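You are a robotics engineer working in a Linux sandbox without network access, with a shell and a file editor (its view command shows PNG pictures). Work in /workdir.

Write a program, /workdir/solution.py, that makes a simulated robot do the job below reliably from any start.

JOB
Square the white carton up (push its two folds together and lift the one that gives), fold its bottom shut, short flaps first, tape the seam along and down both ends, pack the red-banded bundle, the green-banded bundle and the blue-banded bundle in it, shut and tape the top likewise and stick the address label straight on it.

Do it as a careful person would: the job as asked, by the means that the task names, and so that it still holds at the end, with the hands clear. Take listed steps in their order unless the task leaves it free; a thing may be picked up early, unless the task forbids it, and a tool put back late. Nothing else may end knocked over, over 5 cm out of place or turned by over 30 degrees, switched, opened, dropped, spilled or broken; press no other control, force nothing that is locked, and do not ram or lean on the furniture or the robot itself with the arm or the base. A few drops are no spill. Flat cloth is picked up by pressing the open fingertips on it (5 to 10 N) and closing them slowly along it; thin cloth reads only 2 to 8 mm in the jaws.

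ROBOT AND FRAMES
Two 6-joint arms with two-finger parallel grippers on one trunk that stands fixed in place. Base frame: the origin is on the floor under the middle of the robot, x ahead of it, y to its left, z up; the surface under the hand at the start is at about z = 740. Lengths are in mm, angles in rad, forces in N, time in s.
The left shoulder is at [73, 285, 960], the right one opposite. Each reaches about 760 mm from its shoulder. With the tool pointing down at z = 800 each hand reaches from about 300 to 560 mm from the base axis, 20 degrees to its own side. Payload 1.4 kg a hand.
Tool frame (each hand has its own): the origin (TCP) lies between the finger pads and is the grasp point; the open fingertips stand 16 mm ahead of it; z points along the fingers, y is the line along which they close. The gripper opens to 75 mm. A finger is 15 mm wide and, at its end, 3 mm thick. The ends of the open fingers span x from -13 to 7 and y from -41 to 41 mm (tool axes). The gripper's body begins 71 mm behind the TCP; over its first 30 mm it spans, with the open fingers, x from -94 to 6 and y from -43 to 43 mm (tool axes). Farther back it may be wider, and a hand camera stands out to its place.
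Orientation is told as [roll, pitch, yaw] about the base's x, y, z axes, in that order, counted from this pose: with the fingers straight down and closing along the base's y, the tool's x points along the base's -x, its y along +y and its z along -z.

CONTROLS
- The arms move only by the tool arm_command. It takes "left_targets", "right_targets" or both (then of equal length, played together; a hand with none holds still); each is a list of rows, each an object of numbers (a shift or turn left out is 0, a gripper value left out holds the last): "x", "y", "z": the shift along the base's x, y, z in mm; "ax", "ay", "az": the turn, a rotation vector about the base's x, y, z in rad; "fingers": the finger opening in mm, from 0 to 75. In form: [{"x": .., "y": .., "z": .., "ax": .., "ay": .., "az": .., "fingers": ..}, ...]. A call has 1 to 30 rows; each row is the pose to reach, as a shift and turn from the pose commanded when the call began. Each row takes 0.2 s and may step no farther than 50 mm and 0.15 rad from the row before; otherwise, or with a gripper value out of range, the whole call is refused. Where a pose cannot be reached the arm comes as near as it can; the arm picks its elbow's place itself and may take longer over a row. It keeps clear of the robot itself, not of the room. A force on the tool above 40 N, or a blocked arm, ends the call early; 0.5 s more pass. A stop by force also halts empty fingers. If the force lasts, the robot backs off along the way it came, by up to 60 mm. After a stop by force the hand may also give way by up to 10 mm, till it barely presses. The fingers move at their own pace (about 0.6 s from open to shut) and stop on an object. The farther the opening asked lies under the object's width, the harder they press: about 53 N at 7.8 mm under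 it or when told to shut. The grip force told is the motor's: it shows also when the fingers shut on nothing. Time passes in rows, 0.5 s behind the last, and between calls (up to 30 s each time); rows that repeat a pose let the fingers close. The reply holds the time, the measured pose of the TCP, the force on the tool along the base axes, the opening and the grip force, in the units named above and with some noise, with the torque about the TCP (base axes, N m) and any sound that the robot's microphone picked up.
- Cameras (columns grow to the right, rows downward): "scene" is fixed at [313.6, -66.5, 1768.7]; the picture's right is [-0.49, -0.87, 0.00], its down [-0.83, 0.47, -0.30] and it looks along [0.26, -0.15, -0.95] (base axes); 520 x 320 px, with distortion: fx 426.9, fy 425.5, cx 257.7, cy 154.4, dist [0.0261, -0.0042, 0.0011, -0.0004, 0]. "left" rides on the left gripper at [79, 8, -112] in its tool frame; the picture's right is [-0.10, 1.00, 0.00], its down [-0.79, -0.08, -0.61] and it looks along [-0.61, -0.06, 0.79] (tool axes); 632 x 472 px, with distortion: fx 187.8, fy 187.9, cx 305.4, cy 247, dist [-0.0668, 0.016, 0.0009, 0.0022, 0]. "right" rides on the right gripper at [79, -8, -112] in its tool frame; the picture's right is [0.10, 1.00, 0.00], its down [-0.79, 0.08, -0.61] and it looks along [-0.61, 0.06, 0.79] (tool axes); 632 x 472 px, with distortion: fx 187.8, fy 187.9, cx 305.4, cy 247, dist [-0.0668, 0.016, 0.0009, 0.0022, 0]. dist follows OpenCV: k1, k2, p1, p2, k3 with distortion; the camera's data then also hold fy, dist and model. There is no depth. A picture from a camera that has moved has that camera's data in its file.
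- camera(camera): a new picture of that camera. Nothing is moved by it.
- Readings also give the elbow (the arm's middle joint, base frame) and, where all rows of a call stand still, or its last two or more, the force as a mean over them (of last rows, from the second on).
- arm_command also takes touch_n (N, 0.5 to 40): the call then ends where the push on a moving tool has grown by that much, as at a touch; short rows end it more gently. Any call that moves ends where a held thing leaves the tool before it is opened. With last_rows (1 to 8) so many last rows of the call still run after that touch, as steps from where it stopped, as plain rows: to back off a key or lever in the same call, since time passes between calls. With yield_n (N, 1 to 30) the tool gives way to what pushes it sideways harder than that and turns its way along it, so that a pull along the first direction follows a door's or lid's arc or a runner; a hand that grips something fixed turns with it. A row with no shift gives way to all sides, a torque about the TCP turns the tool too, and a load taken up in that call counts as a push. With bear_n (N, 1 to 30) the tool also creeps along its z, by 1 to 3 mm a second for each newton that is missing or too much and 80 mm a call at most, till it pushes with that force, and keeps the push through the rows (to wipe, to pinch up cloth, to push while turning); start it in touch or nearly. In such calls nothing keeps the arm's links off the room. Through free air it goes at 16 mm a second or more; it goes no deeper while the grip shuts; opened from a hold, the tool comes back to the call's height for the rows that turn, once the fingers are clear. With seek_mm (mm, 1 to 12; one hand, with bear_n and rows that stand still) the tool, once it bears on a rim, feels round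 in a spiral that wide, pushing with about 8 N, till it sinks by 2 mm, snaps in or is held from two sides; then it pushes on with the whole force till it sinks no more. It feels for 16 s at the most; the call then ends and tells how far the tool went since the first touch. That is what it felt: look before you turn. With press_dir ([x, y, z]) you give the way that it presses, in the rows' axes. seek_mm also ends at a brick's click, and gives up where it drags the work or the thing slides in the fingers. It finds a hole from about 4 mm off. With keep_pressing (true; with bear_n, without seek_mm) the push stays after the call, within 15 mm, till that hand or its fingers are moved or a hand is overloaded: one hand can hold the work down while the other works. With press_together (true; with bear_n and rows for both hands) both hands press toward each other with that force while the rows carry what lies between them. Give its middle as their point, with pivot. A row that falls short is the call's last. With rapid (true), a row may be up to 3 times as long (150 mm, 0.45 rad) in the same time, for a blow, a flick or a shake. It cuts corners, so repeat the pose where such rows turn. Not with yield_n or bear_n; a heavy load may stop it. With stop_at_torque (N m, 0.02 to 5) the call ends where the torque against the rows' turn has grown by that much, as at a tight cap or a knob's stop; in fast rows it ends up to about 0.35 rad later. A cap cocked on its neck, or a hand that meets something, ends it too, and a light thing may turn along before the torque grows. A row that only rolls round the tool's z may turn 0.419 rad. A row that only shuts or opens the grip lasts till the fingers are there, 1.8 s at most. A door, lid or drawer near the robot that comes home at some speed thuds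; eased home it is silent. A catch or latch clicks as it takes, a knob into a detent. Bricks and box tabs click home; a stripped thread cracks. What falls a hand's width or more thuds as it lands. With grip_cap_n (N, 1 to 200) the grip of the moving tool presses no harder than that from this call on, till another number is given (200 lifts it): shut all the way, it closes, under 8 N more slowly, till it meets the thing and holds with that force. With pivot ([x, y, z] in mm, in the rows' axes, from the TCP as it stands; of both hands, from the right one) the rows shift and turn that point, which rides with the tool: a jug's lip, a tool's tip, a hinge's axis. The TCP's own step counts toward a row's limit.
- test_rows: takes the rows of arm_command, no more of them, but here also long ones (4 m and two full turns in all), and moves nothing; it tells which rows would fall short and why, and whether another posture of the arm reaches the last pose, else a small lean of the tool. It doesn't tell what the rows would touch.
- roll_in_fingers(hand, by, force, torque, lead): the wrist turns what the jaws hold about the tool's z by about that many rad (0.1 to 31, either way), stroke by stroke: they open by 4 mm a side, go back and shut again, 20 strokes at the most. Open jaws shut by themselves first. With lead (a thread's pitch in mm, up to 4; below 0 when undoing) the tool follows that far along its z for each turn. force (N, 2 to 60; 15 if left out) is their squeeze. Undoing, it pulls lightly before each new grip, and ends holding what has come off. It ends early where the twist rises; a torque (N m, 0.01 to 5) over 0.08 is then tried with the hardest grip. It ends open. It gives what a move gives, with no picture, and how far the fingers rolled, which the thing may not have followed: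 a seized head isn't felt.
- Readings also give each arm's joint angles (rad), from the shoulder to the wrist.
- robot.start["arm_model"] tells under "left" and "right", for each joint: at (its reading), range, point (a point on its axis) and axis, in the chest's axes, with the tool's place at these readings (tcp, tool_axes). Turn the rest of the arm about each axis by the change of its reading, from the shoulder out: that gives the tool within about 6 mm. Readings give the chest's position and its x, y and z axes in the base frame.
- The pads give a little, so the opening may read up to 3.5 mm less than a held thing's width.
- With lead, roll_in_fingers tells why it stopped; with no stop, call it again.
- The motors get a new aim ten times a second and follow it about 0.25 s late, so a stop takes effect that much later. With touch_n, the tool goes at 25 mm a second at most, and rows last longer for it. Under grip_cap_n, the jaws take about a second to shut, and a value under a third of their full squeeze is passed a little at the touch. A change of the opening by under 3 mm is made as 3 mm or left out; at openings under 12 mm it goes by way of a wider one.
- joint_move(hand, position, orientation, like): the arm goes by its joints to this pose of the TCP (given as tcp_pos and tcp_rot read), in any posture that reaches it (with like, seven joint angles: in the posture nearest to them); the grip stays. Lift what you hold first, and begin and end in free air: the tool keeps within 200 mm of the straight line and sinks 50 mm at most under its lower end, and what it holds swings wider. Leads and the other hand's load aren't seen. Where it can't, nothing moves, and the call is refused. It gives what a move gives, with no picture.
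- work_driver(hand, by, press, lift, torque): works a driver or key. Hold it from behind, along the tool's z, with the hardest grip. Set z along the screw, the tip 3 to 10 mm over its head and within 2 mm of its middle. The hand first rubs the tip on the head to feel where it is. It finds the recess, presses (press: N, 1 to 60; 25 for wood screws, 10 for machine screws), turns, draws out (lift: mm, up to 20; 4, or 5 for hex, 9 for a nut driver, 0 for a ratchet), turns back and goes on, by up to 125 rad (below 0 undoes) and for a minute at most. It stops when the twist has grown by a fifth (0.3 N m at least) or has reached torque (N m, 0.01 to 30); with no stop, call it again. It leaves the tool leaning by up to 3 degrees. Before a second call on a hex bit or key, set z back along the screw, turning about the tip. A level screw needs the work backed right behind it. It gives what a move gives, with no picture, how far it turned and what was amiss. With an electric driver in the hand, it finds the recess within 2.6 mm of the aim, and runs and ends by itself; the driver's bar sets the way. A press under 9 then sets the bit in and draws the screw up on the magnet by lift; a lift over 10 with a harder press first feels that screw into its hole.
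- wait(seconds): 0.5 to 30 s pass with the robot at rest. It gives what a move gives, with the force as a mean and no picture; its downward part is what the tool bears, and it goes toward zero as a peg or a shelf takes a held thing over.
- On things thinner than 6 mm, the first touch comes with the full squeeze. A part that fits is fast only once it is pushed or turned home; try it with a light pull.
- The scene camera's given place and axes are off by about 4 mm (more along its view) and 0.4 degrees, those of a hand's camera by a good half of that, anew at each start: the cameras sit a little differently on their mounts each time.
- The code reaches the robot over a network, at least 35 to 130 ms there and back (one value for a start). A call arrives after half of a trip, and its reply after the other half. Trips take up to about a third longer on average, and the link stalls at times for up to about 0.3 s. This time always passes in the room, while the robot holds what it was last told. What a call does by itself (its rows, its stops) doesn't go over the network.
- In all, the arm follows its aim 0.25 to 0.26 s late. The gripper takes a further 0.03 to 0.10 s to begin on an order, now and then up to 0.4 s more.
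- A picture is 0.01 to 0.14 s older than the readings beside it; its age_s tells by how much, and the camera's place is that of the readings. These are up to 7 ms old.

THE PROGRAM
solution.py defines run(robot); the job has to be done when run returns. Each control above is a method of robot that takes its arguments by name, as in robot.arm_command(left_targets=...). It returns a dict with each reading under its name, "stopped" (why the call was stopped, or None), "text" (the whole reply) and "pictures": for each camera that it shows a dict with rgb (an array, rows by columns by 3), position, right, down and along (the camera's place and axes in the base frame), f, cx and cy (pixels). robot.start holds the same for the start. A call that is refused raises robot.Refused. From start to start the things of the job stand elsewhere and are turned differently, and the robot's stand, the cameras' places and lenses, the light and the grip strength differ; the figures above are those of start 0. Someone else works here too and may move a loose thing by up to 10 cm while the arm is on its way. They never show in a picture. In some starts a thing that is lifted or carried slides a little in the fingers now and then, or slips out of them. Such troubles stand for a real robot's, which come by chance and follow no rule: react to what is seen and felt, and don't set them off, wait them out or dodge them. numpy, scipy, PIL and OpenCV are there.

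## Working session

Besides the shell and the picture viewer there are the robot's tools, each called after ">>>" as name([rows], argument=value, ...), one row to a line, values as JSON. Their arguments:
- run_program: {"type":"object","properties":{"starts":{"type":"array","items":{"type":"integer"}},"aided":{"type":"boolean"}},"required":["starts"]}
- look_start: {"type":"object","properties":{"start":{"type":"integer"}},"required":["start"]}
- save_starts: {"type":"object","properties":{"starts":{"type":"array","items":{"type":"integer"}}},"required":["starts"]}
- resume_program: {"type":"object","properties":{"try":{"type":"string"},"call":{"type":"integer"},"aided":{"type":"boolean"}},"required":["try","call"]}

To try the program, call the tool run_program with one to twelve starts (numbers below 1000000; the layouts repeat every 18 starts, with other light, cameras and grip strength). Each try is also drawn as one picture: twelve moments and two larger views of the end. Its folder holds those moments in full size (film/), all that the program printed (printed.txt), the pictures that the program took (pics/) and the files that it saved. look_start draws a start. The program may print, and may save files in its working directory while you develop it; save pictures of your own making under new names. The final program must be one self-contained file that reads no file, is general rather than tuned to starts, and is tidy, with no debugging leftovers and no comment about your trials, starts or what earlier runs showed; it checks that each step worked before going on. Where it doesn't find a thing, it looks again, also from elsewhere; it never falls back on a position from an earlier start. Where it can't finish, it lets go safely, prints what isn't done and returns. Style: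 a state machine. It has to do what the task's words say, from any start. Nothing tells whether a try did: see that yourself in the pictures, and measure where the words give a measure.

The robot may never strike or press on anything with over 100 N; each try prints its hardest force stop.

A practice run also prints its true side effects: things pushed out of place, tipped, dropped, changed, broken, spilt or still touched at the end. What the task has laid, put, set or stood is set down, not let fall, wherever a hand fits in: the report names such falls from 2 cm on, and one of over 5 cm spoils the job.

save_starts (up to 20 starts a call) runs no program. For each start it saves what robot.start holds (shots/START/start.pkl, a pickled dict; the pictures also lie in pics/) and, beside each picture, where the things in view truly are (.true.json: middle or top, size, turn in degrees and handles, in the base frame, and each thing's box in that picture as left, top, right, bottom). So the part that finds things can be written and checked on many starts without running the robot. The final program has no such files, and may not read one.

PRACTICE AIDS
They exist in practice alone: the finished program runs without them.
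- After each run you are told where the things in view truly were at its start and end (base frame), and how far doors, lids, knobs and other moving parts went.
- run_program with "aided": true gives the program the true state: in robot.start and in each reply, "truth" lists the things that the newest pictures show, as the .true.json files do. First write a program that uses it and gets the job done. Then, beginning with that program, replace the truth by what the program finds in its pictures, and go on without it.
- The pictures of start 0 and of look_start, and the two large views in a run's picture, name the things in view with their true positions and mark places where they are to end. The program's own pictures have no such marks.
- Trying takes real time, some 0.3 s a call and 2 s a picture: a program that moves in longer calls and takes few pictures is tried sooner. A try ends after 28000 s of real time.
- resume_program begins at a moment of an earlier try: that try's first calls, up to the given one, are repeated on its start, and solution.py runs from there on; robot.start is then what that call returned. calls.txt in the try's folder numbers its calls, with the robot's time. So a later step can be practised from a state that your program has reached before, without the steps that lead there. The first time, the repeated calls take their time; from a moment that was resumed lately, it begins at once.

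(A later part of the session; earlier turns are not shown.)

```bash
cd /workdir && cat src/a_core.py src/b_body.py
```

```text
import math
from collections import Counter

import cv2
import numpy as np
from scipy.ndimage import map_coordinates, uniform_filter
from scipy.spatial.transform import Rotation

X, Y, Z = np.eye(3)
TABLE = 740.0
DEG = math.pi / 180


class Failed(Exception):
    """A step could not be done."""


# ---------------------------------------------------------------- geometry

def norm(v):
    return np.linalg.norm(v, axis=-1)


def unit(v):
    v = np.asarray(v, float)
    return v / norm(v)[..., None]


def turn(v):
    """Rotation matrix of a rotation vector (or of an array of them)."""
    return Rotation.from_rotvec(np.asarray(v, float)).as_matrix()


def turn_of(R):
    return Rotation.from_matrix(R).as_rotvec()


def about(axis, angle):
    """Rotation matrices about one unit axis."""
    K = np.array([[0, -axis[2], axis[1]], [axis[2], 0, -axis[0]], [-axis[1], axis[0], 0]], float)
    angle = np.asarray(angle, float)[..., None, None]
    return np.eye(3) + np.sin(angle) * K + (1 - np.cos(angle)) * (K @ K)


def wrap(angle):
    return (angle + math.pi) % (2 * math.pi) - math.pi


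def axes(z, x=None, y=None):
    """Rotation matrix with this z axis and, as nearly as can be, this x or y axis."""
    z = unit(z)
    if x is None:
        x = np.cross(y, z)
    x = unit(x - z * np.dot(x, z))
    return np.column_stack([x, np.cross(z, x), z])


class Pose:
    """A rigid placement; p and R may carry leading array dimensions."""

    def __init__(self, p=(0, 0, 0), R=np.eye(3)):
        self.p, self.R = np.array(p, float), np.array(R, float)
        if self.p.shape != self.R.shape[:-1]:
            self.p = self.p + np.zeros(self.R.shape[:-1])
            self.R = self.R + np.zeros(self.p.shape + (3,))

    def __matmul__(self, other):
        return Pose(self.p + (self.R @ other.p[..., None])[..., 0], self.R @ other.R)

    def __add__(self, shift):
        return Pose(self.p + shift, self.R)

    def __getitem__(self, index):
        return Pose(self.p[index], self.R[index])

    def inverse(self):
        back = np.swapaxes(self.R, -1, -2)
        return Pose(-(back @ self.p[..., None])[..., 0], back)

    def at(self, points):
        """Points of this frame in the outer frame."""
        points = np.asarray(points, float)
        if points.ndim == 1:
            return self.R @ points + self.p
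        return points @ np.swapaxes(self.R, -1, -2) + self.p[..., None, :]

    def local(self, points):
        return (np.asarray(points, float) - self.p) @ self.R

    def nudged(self, change):
        """Shifted by change[:3] and turned by change[3:] (degrees), both in its own axes."""
        return self @ Pose(change[:3], turn(np.asarray(change[3:6]) * DEG))

    def toward(self, other, part):
        return Pose(self.p + part * (other.p - self.p), turn(part * turn_of(other.R @ self.R.T)) @ self.R)

    def gap(self, other):
        return norm(other.p - self.p), norm(turn_of(other.R @ self.R.T))


def stack(poses):
    return Pose([pose.p for pose in poses], [pose.R for pose in poses])


def join(*arrays):
    return Pose(np.concatenate([poses.p for poses in arrays]), np.concatenate([poses.R for poses in arrays]))


def placed(spot, R, point):
    """The pose in orientation R (or an array of them) that puts a point of its own on a spot."""
    return Pose(spot - R @ np.asarray(point, float), R)


def grid(*values):
    """Every combination of the values, one to a row."""
    return np.stack(np.meshgrid(*values, indexing='ij'), -1).reshape(-1, len(values)).astype(float)


def span(reach, step):
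    """Values about a step apart, from -reach to reach."""
    return np.linspace(-reach, reach, 2 * round(reach / step) + 1)


def slid(pose, change):
    """A pose shifted along the base's x and y and turned about the upright (degrees); or an array of such."""
    change = np.asarray(change, float)
    return Pose(pose.p + change[..., :3] * [1, 1, 0], about(Z, change[..., 2] * DEG) @ pose.R)


def flat_pose(x, y, yaw, z=TABLE):
    return Pose([x, y, z], about(Z, yaw))


def yaw_of(pose):
    return math.atan2(pose.R[1, 0], pose.R[0, 0])


class Block:
    """An oriented box that the arms keep clear of."""

    def __init__(self, pose, size):
        self.pose, self.half = pose, np.asarray(size, float) / 2

    def distance(self, points):
        d = np.abs(self.pose.local(points)) - self.half
        return norm(np.maximum(d, 0)) + np.minimum(d.max(-1), 0)

    def hides(self, eye, points):
        """Which of the points lie behind the block, seen from the eye."""
        origin, way = self.pose.local(eye), (points - eye) @ self.pose.R + 1e-9
        a, b = (-self.half - origin) / way, (self.half - origin) / way
        enter, leave = np.minimum(a, b).max(-1), np.maximum(a, b).min(-1)
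        return (enter < leave) & (leave > 0) & (enter < 1 - 5 / norm(way))


def block(pose, low, high):
    low, high = np.array(low, float), np.array(high, float)
    return Block(pose @ Pose((low + high) / 2), high - low)


def solve(residual, x, prior, scale, rounds=5):
    """Robust least squares; prior holds each unknown's spread about zero. Gives them and their doubt."""
    x, prior = np.array(x, float), np.asarray(prior, float)
    for k in range(rounds):
        r = residual(x)
        if k % 3 == 0:
            J = np.array([(residual(x + 0.01 * e) - r) / 0.01 for e in np.eye(len(x))]).T
        width = scale * max(1.0, 2.0 ** (rounds - 3 - k))
        weight = 1 / (width ** 2 + r ** 2)
        H = J.T @ (J * weight[:, None]) + np.diag(prior ** -2.0)
        x -= np.linalg.solve(H, J.T @ (weight * r) + x / prior ** 2)
    return x, np.sqrt(np.diag(np.linalg.inv(H)))


# ---------------------------------------------------------------- arm model

LOW = np.array([-2.583, -1.536, 0.035, -1.536, 0.035, -2.059])
HIGH = np.array([3.019, 2.059, 3.054, 1.536, 3.107, 2.059])
STIFFNESS = np.array([80, 80, 80, 10, 10, 10.0])               # N m per rad, of the joint servos
FLEX = np.array([0.08, 0.08, 0.03, 0.35, 0.35, 0.35]) * DEG    # rad per N m, unseen by the encoders
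PLAY = np.array([0, 0, 0, 0.13, 0.13, 0]) * DEG
UPPER_ARM, FOREARM, ELBOW_BEND = 264.0, math.hypot(245, 60), math.atan2(60, 245)
WRIST_TO_TOOL = np.array([44.0, 0, 166.3])
LINK_RADII = (42, 42, 52, 48, 44, 40, 40, 42, 42, 33, 34)       # balls in the upper arm, the forearm and the wrist
LINKS = len(LINK_RADII)
TIP = np.array([0, 0, 16.0])
READ_UPRIGHT = np.diag([-1.0, 1.0, -1.0])
TILTS = turn(sorted((tilt for tilt in grid(*[span(18, 3) * DEG] * 3) if norm(tilt) < 20 * DEG), key=norm))


def hand_balls(opening):
    """The gripper and its camera as balls (x, y, z, radius) in the tool frame."""
    balls = []
    for side in (1, -1):
        for z, xs, r in ((14, (-6, 4), 2), (5, (-13, -4, 4), 3), (-7, (-22, -9, 3), 4.5), (-21, (-32, -15, 1), 7),
                         (-37, (-46, -24, -2), 10), (-58, (-80, -55, -30, -5), 14)):
            balls += [(x, side * (opening / 2 + r), z, r) for x in xs]
        balls += [(x, side * 26, -86, 19) for x in (-77, -44, -11)]
    balls += [(x, 0, -86, 19) for x in (-77, -11)] + [(-44, 0, z, 35) for z in (-120, -155, -190)]
    balls += [(10, 0, -125, 14), (40, 0, -125, 14), (82, -9, -120, 24), (82, 9, -120, 24)]
    return np.array(balls, float)


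class Arm:
    """One arm: its kinematics, what was last read from it, and how far these readings are off."""

    def __init__(self, name):
        self.name, self.side = name, 1 if name == 'left' else -1
        self.base = np.array([60.0, 300.0 * self.side, 960.0])
        self.tool_axes = np.array([[1.0, 0, 0], [0, 0, -self.side], [0, self.side, 0]])
        self.errors = np.zeros(15)      # joint zeros (deg), base shift (mm), camera mount (mm, deg)
        self.fingers = 75.0
        self.hold()
        self.trim = np.zeros(6)
        self.q = self.read = self.sent = self.aim = self.force = self.opening = self.squeeze = self.mount = None

    def hold(self, grip=None, balls=(), weight=0.0):
        """Notes what the hand holds: the tool's pose in its frame, balls that fill it, and its weight."""
        self.load, self.held = np.reshape(balls, (-1, 4)).astype(float), 0.0 if grip is None else self.opening
        self.weight = (0.0, TIP)
        if grip is not None:
            self.load[:, :3] = grip.local(self.load[:, :3])
            self.weight = (weight, grip.local(0 * X))

    def chain(self, q):
        """Tool pose, joint places and joint axes for joint angles (or an array of them)."""
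        q = np.asarray(q, float)
        R0 = about(Z, -self.side * q[..., 0])
        R1, R2, R3 = (R0 @ about(Y, q[..., 1:k].sum(-1)) for k in (2, 3, 4))
        R4 = R3 @ about(-self.side * X, q[..., 4])
        R = R4 @ about(Y, q[..., 5]) @ self.tool_axes
        shoulder = self.base + 20 * R0[..., 0]
        elbow = shoulder + UPPER_ARM * R1[..., 2]
        wrist = elbow + R2 @ np.array([-60.0, 0, 245])
        cross = wrist + 74 * R3[..., 2]
        places = np.stack([shoulder - 20 * R0[..., 0], shoulder, elbow, wrist, cross, cross], -2)
        ways = np.stack([-self.side * R0[..., 2], R0[..., 1], R0[..., 1], R0[..., 1],
                         -self.side * R3[..., 0], R4[..., 1]], -2)
        return Pose(cross + R @ WRIST_TO_TOOL, R), places, ways

    def tool(self, q):
        return self.chain(q)[0]

    @staticmethod
    def outreach(q):
        """How far the wrist's crossing lies in front of the arm's first axis; 0 for an elbow near straight."""
        upper, fore = q[..., 1], q[..., 1] + q[..., 2] - ELBOW_BEND
        out = 20 + UPPER_ARM * np.sin(upper) + FOREARM * np.sin(fore) + 74 * np.sin(q[..., 1:4].sum(-1))
        return out * (fore - upper > 0.2)

    def joints(self, pose):
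        """Joint angles for a tool pose (or an array of them), and their least room to a limit."""
        d = pose.p - pose.R @ WRIST_TO_TOOL - self.base
        heading = np.arctan2(d[..., 1], d[..., 0])
        R = about(Z, -heading) @ pose.R
        q4 = np.arccos(np.clip(-self.side * R[..., 1, 2], -1, 1))
        pitch = np.arctan2(R[..., 0, 2], R[..., 2, 2])
        roll = about(-self.side * X, -q4) @ about(Y, -pitch) @ R @ self.tool_axes.T
        out = np.hypot(d[..., 0], d[..., 1]) - 20 - 74 * np.sin(pitch)
        up = d[..., 2] - 74 * np.cos(pitch)
        c = (out ** 2 + up ** 2 - UPPER_ARM ** 2 - FOREARM ** 2) / (2 * UPPER_ARM * FOREARM)
        bend = np.arccos(np.clip(c, -1, 1))
        q1 = np.arctan2(out, up) - np.arctan2(FOREARM * np.sin(bend), UPPER_ARM + FOREARM * np.cos(bend))
        q2 = bend + ELBOW_BEND
        q = np.stack([-self.side * heading, q1, q2, wrap(pitch - q1 - q2), q4,
                      np.arctan2(roll[..., 0, 2], roll[..., 0, 0])], -1)
        room = np.minimum(np.minimum(q - LOW, HIGH - q).min(-1), bend - 0.25 - 3 * np.maximum(c - 1, 0))
        return q, room

    def torques(self, q, force, point):
        """Joint torques (N m) that a force at a point of the tool gives."""
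        tool, places, ways = self.chain(q)
        levers = tool.at(point)[..., None, :] - places
        return (ways * np.cross(levers, np.asarray(force)[..., None, :])).sum(-1) / 1000

    def sag(self, q, outside=0.0):
        """How far the links bend beyond the encoders, under their weight and outside torques."""
        tool, places, ways = self.chain(q)
        masses = ((1.24, (places[1] + places[2]) / 2), (0.85, (places[2] + places[3]) / 2),
                  (0.46, 0.3 * places[3] + 0.7 * places[4]), (0.35, tool.at([-44, 0, -160])),
                  (0.6, tool.at([-35, 0, -90])))
        torque = np.zeros(6) + outside
        for k, (mass, centre) in enumerate(masses):
            torque[:k + 2] += (ways * np.cross(centre - places, -9.81e-3 * mass * Z)).sum(-1)[:k + 2]
        return FLEX * torque + PLAY * np.tanh(torque / 0.05)

    def order(self, q, torque=0.0):
        """The joint command that holds the arm at q, carries its load and exerts these torques."""
        torque = torque + self.torques(q, self.weight[0] * Z, self.weight[1])
        return q - self.sag(q, -torque) + torque / STIFFNESS + self.trim

    def row(self, pose, fingers):
        """A row of arm_command that leads to a pose."""
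        values = np.r_[pose.p - self.sent.p, turn_of(pose.R @ self.sent.R.T)]
        row = dict(zip(('x', 'y', 'z', 'ax', 'ay', 'az'), map(float, values)))
        if fingers is not None:
            row['fingers'] = self.fingers = float(fingers)
        return row

    def bent(self):
        """The joints as read, with the bending that the present load gives."""
        strain = self.q - self.joints(self.sent)[0]
        strain -= np.clip(strain, -0.7 * DEG, 0.7 * DEG)
        return self.q + self.sag(self.q, strain * STIFFNESS)

    def true_pose(self, bent=None, errors=None):
        bent = self.bent() if bent is None else bent
        errors = self.errors if errors is None else errors
        return self.tool(bent + errors[:6] * DEG) + errors[6:9]

    def reach(self, pose):
        """The readings at which the tool truly stands at this pose, and their room to the limits."""
        q, room = self.joints(pose + -self.errors[6:9])
        q = q - self.errors[:6] * DEG
        return q, np.minimum(room, np.minimum(q - LOW, HIGH - q).min(-1))

    def attainable(self, pose, point=TIP):
        """A pose, tilted about a point of the tool as little as it takes to be within reach."""
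        if self.reach(pose)[1] > -0.015:
            return pose
        poses = placed(pose.at(point), TILTS @ pose.R, point)
        fit = self.reach(poses)[1] > 0
        if not fit.any():
            raise Failed(f'the {self.name} arm cannot reach {np.round(pose.p)}')
        return poses[fit.argmax()]

    def balls(self, q, opening=None, load=None, as_read=False):
        """Centres and radii of balls that fill the arm and its load, for readings q."""
        errors = self.errors * (not as_read)
        tool, places, ways = self.chain(np.asarray(q) + errors[:6] * DEG)
        hand = np.vstack([hand_balls(self.fingers if opening is None else opening),
                          self.load if load is None else load])
        links = [places[..., a, :] * (1 - t) + places[..., a + 1, :] * t
                 for a, t in ((1, 0.45), (1, 0.7), (1, 1), (2, 0.25), (2, 0.5), (2, 0.75), (3, 0.6))]
        links += [places[..., a, :] + self.side * far * ways[..., a, :] for a, far in ((3, 22), (3, -22), (4, 48), (4, 70))]
        centres = np.concatenate([np.stack(links, -2), tool.at(hand[:, :3])], -2) + errors[6:9]
        return centres, np.r_[LINK_RADII, hand[:, 3]]


# ---------------------------------------------------------------- moving

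SHELF_TOP = 856.0
SHELF = block(Pose(), (-130, -432, 815), (163, 432, SHELF_TOP))
FEET = [block(Pose(), (10, y - 45, SHELF_TOP), (125, y + 45, 930)) for y in (-300, 300)]
MAST = block(Pose(), (-125, -62, SHELF_TOP), (-16, 62, 1800))
ROW_MM, ROW_RAD = 46.0, 0.135
NO_LOAD = np.zeros((0, 4))
NEAR_TIP = np.clip(20 + 0.3 * hand_balls(0)[:, 2], 0, None)     # room that the fingers need not keep at work
< truncated lines 349-369 >
...alls, for each of its postures, and the other's in any of theirs."""
    (centres, radii), spots = balls, others[0].reshape(-1, 3)
    squares = (centres ** 2).sum(-1)[..., None] + (spots ** 2).sum(-1) - 2 * centres @ spots.T
    gaps = np.sqrt(np.maximum(squares, 0)) - np.resize(padded(others[1]), len(spots)) - padded(radii)[:, None]
    return gaps.min((-1, -2))


class Step:
    """Where the tool is to be, the force that it is to exert at a point of it, and the opening."""

    def __init__(self, pose, push=None, fingers=None, point=TIP):
        self.pose, self.push, self.fingers, self.point = pose, push, fingers, point


def lag(arm):
    """How far the working point of a tool stands off its aim."""
    return arm.true_pose().at(arm.aim.point) - arm.aim.pose.at(arm.aim.point)


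class Body:
    """Both arms, moved in terms of where the tools truly are."""

    def __init__(self, robot):
        self.robot = robot
        self.left, self.right = Arm('left'), Arm('right')
        self.arms = (self.left, self.right)
        self.things = {}
        self.random = np.random.default_rng(1)
        self.note(robot.start)
        for arm in self.arms:
            arm.fingers = min(arm.opening, 75.0)
            self.rebase(arm)

    def other(self, arm):
        return self.right if arm is self.left else self.left

    def note(self, reply):
        for arm in self.arms:
            if arm.name + '_tcp_pos' in reply:
                R = Rotation.from_euler('xyz', reply[arm.name + '_tcp_rot']).as_matrix() @ READ_UPRIGHT
                arm.read = Pose(reply[arm.name + '_tcp_pos'], R)
                arm.q = arm.joints(arm.read)[0]
                arm.force = np.array(reply[arm.name + '_contact_force'], float)
                arm.opening, arm.squeeze = reply[arm.name + '_opening'], reply[arm.name + '_grasp_force']
        return reply

    def rebase(self, arm):
        """Takes the pose as read for the commanded one, as the robot does after a stop."""
        arm.sent, arm.trim = arm.read, np.zeros(6)
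        arm.aim = Step(arm.true_pose())

    def command(self, arm, step):
        """The joint command that brings about a step."""
        q = arm.reach(step.pose)[0]
        return arm.order(q, 0.0 if step.push is None else arm.torques(q, step.push, step.point))

    def play(self, paths, **options):
        """Sends rows of (joint command, opening), 30 to a call. Gives the reason of a stop, or None."""
        rows = {arm: [(arm.sent, None)] for arm in paths}
        for k in range(max(map(len, paths.values()))):
            aims = {arm: path[min(k, len(path) - 1)] for arm, path in paths.items()}
            legs = {arm: (rows[arm][-1][0], arm.tool(np.clip(q, LOW, HIGH))) for arm, (q, _) in aims.items()}
            count = max(1, math.ceil(max(np.max(np.divide(a.gap(b), (49, 0.147))) for a, b in legs.values())))
            for arm, (a, b) in legs.items():
                rows[arm] += [(a.toward(b, (n + 1) / count), aims[arm][1]) for n in range(count)]
        for first in range(1, len(rows[arm]), 30):
            targets = {}
            for arm, own in rows.items():
                targets[arm.name + '_targets'] = [arm.row(*aim) for aim in own[first:first + 30]]
                arm.sent = own[first:first + 30][-1][0]
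            reply = self.note(self.robot.arm_command(**targets, **options))
            stopped = reply['stopped'] or next((key for key in reply if 'out of reach' in key), None)
            if stopped:
                for arm in paths:
                    self.rebase(arm)
            for arm in paths:
                if arm.opening < 0.7 * arm.held:
                    arm.hold()
                    raise Failed(f'something has slipped from the {arm.name} hand')
            if stopped:
                return stopped
        return None

    def follow(self, steps, speed=120.0, **options):
        """Takes one or both tools along straight lines through their steps, in time with each other."""
        steps = {arm: [Step(arm.attainable(step.pose, step.point), step.push, step.fingers, step.point) for step in own]
                 for arm, own in steps.items()}
        paths = {arm: [] for arm in steps}
        before = {arm: (arm.aim.pose, arm.joints(arm.sent)[0]) for arm in steps}
        for k in range(max(map(len, steps.values()))):
            legs, count = {}, 1
            for arm, own in steps.items():
                step = own[min(k, len(own) - 1)]
                (start, q0), q1 = before[arm], self.command(arm, step)
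                legs[arm] = (start, step, q0 - arm.reach(start)[0], q1 - arm.reach(step.pose)[0])
                for mm, rad in (start.gap(step.pose), arm.tool(q0).gap(arm.tool(q1))):
                    count = max(count, math.ceil(max(mm, 200 * rad) / min(0.2 * speed, 40)),
                                math.ceil(rad / 0.12))
                strain = norm(arm.tool(q1).p - step.pose.p) - norm(arm.tool(q0).p - start.p)
                count = max(count, math.ceil(strain / 6))
                before[arm] = (step.pose, q1)
            for arm, (start, step, extra0, extra1) in legs.items():
                for part in np.arange(1, count + 1) / count:
                    q = arm.reach(start.toward(step.pose, part))[0]
                    paths[arm].append((q + extra0 + part * (extra1 - extra0), step.fingers))
        for arm, own in steps.items():
            arm.aim = own[-1]
        stopped = self.play(paths, **options)
        if stopped and 'touch_n' not in options:
            raise Failed('a move was cut short: ' + stopped)
        return stopped

    def move(self, arm, pose, fingers=None, push=None, point=TIP, speed=120.0, **options):
        return self.follow({arm: [Step(pose, push, fingers, point)]}, speed, **options)

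    def shift(self, arm, by, **options):
        return self.move(arm, arm.aim.pose + by, **options)

    def grip(self, arm, fingers, **options):
        """Opens or shuts the fingers where they are, and gives the opening reached."""
        if fingers > 0:
            arm.hold()
        self.play({arm: [(arm.joints(arm.sent)[0], fingers)] * 2}, **options)
        return arm.opening

    def settle(self, arm, within=0.8, tries=3):
        """Works off what joint friction leaves between the aim and the tool, in free air."""
        for _ in range(tries):
            now = arm.true_pose()
            if norm(now.at(TIP) - arm.aim.pose.at(TIP)) < within:
                break
            arm.trim = np.clip(arm.trim + arm.reach(arm.aim.pose)[0] - arm.reach(now)[0], -0.04, 0.04)
            self.follow({arm: [arm.aim]})

    # ------------------------------------------------------------ finding a way

    @staticmethod
    def body_room(arm, q, opening=None, load=None):
        """The least distance of the arm at readings q from the trunk and from its own upper links."""
        centres, radii = arm.balls(q, opening, load, as_read=True)
        least = (SHELF.distance(centres[..., 3:, :]) - radii[3:] + 7 * (radii[3:] < 8)).min(-1)
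        for part in (MAST, *FEET):
            least = np.minimum(least, (part.distance(centres[..., 6:, :]) - radii[6:]).min(-1) - 4)
        own = norm(centres[..., LINKS:, None, :] - centres[..., None, :5, :]) - radii[LINKS:, None] - (70, 70, 52, 28, 24)
        shoulder = norm(centres[..., LINKS:, :] - arm.base) - radii[LINKS:] - 75
        return np.minimum(least, np.minimum(own.min((-1, -2)), shoulder.min(-1)))

    def clearance(self, arm, q, opening=None, load=None, ignore=(), other_q=None, touching=False):
        """The least distance of the arm at readings q from the table, the things and the robot."""
        centres, radii = arm.balls(q, opening, load)
        if touching:
            radii[LINKS:LINKS + len(NEAR_TIP)] -= NEAR_TIP
        least = np.minimum((centres[..., 2] - radii).min(-1) - TABLE, self.body_room(arm, q, opening, load))
        for name, thing in self.things.items():
            if not name.startswith(tuple(ignore)):
                least = np.minimum(least, (thing.distance(centres) - radii).min(-1))
        if 'arm' not in ignore:
            other = self.other(arm)
            places = [other.q, other.joints(other.sent)[0]] if other_q is None else other_q
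            least = np.minimum(least, apart((centres, radii), other.balls(places)))
        return least

    def rate(self, arm, poses, push=None, point=TIP, **options):
        """Scores an array of poses by their room to the joint limits and to things; below 0 is unfit."""
        q, room = arm.reach(poses)
        score = np.minimum(room / 0.15, 1)
        fit = room > 0
        if fit.any():
            parts = np.array_split(q[fit], fit.sum() // 300 + 1)
            free = np.concatenate([self.clearance(arm, part, **options) for part in parts])
            if push is not None:
                sent = q[fit] + arm.torques(q[fit], np.broadcast_to(push, poses.p.shape)[fit], point) / STIFFNESS
                free = np.minimum(free, self.body_room(arm, sent, options.get('opening')))
            score[fit] = np.minimum(score[fit], free / 20)
        return score

    @staticmethod
    def sequence(scores, turns=TURNS, stiff=0.5):
        """The numbers of the orientations, one for each array of scores, that score best and differ least."""
        fit = [np.flatnonzero(score > max(score.max() - 0.6, -0.5)) for score in scores]
        if not all(map(len, fit)):
            raise Failed('no posture fits')
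        cost, came = (1 - scores[0][fit[0]]) ** 2, []
        for score, before, now in zip(scores[1:], fit, fit[1:]):
            apart = (3 - turns[now].reshape(-1, 9) @ turns[before].reshape(-1, 9).T)    # about the angle squared
            total = cost + stiff * apart * (1 + 4 * apart)
            came.append(total.argmin(1))
            cost = total.min(1) + (1 - score[now]) ** 2
        path = [int(cost.argmin())]
        for back in came[::-1]:
            path.append(back[path[-1]])
        chosen = [among[k] for among, k in zip(fit, path[::-1])]
        return chosen, min(score[k] for score, k in zip(scores, chosen))

    def way(self, arm, goal, margin, ignore, barred):
        """Corners of a free path in joint space from the arm's aim to the goal, shunning barred postures."""
        start = arm.reach(arm.aim.pose)[0]
        ends = np.array([start, goal])
        at_ends = np.minimum(self.clearance(arm, ends, ignore=ignore) - 1, margin)
        lever = np.array([550, 550, 420, 260, 190, 120])
        least_out = min(arm.outreach(ends).min() - 20, 110)

        def free(a, b):
            q = np.linspace(a, b, int(np.abs(b - a) @ lever / 14) + 2)
            away = norm((q[:, None] - ends) * lever)
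            need = np.minimum(margin, (at_ends + 0.12 * away).min(-1))
            if any((norm((q - one) * lever) < np.minimum(away.min(-1), 110)).any() for one in barred):
                return False
            return (arm.outreach(q) >= least_out).all() and all(
                (self.clearance(arm, q[k::4], ignore=ignore) >= need[k::4]).all() for k in range(min(4, len(q))))

        if free(start, goal):
            return [start, goal]
        trees = [[(start, None)], [(goal, None)]]
        for tree, end in zip(trees, ends):
            tool = arm.tool(end)
            for retreat in (Z, -tool.R[:, 2], unit(Z - tool.R[:, 2] + 1e-6)):
                parent = 0
                for q, room in zip(*arm.joints(stack([tool + far * retreat for far in (40, 80, 130)]))):
                    if room < 0 or not free(tree[parent][0], q):
                        break
                    tree.append((q, parent))
                    parent = len(tree) - 1
        for k in range(1500):
            spread = 0.25 + k / 500
            target = np.clip(start + self.random.random() * (goal - start) + self.random.normal(0, spread, 6),
                             LOW + 0.05, HIGH - 0.05)
            target[0] = np.clip(target[0], ends[:, 0].min() - 0.5, ends[:, 0].max() + 0.5)
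            joined = []
            for tree in (trees if k % 2 else trees[::-1]):
                near = int(norm((np.array([node[0] for node in tree]) - target) * lever).argmin())
                if not joined:
                    target = tree[near][0] + (target - tree[near][0]) * min(
                        1.0, self.random.uniform(40, 200) / norm((target - tree[near][0]) * lever))
                if not free(tree[near][0], target):
                    break
                tree.append((target, near))
                joined.append(tree)
            if len(joined) == 2:
                halves = []
                for tree in trees:
                    index, half = len(tree) - 1, []
                    while index is not None:
                        half.append(tree[index][0])
                        index = tree[index][1]
                    halves.append(half)
                path = halves[0][::-1] + halves[1][1:]
                for _ in range(40):
                    i, j = sorted(self.random.integers(0, len(path) - 1, 2))
                    a, b = (path[n] + self.random.random() * (path[n + 1] - path[n]) for n in (i, j))
                    if i < j and free(a, b):
                        path[i + 1:j + 1] = [a, b]
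                return path
        raise Failed(f'no free way for the {arm.name} arm')

    def travel(self, arm, pose, fingers=None, margin=18.0, ignore=(), pace=1.0):
        """Goes to a pose through free air, around whatever is known to be in the way."""
        pose, barred = arm.attainable(pose), []
        goal = arm.reach(pose)[0]
        for _ in range(3):
            corners = self.way(arm, goal, margin + 12 * len(barred), ignore, barred)
            dense = np.vstack([np.linspace(a, b, int(np.abs(b - a).max() / 0.004) + 2)
                               for a, b in zip(corners, corners[1:])])
            if not self.run_along(arm, dense, fingers, pace):
                arm.aim = Step(pose)
                return
            barred.append(arm.q)
            reached = int(norm(dense - arm.q).argmin())
            self.run_along(arm, dense[max(reached - 45, 0):reached + 1][::-1], None, pace)
        raise Failed(f'the {arm.name} arm is stopped on its way')

    def run_along(self, arm, dense, fingers, pace):
        """Plays a densely given path in joint space, easing in and out."""
        tools = arm.tool(np.vstack([dense[:1], dense]))
        angles = norm(turn_of(tools.R[1:] @ np.swapaxes(tools.R[:-1], -1, -2)))
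        rows = np.cumsum(np.maximum(norm(np.diff(tools.p, axis=0)) / ROW_MM, angles / ROW_RAD)) / pace
        marks = np.linspace(0, rows[-1], math.ceil(rows[-1]) + 1)
        marks = np.r_[marks[min(1, len(marks) - 1)] / 2, marks[1:-1], max(rows[-1] - 0.2, 0), rows[-1]]
        arm.trim, arm.aim = np.zeros(6), Step(arm.true_pose(dense[-1]))
        path = [dense[min(np.searchsorted(rows, mark), len(dense) - 1)] for mark in np.sort(marks)]
        return self.play({arm: [(arm.order(q), fingers) for q in path]})
```

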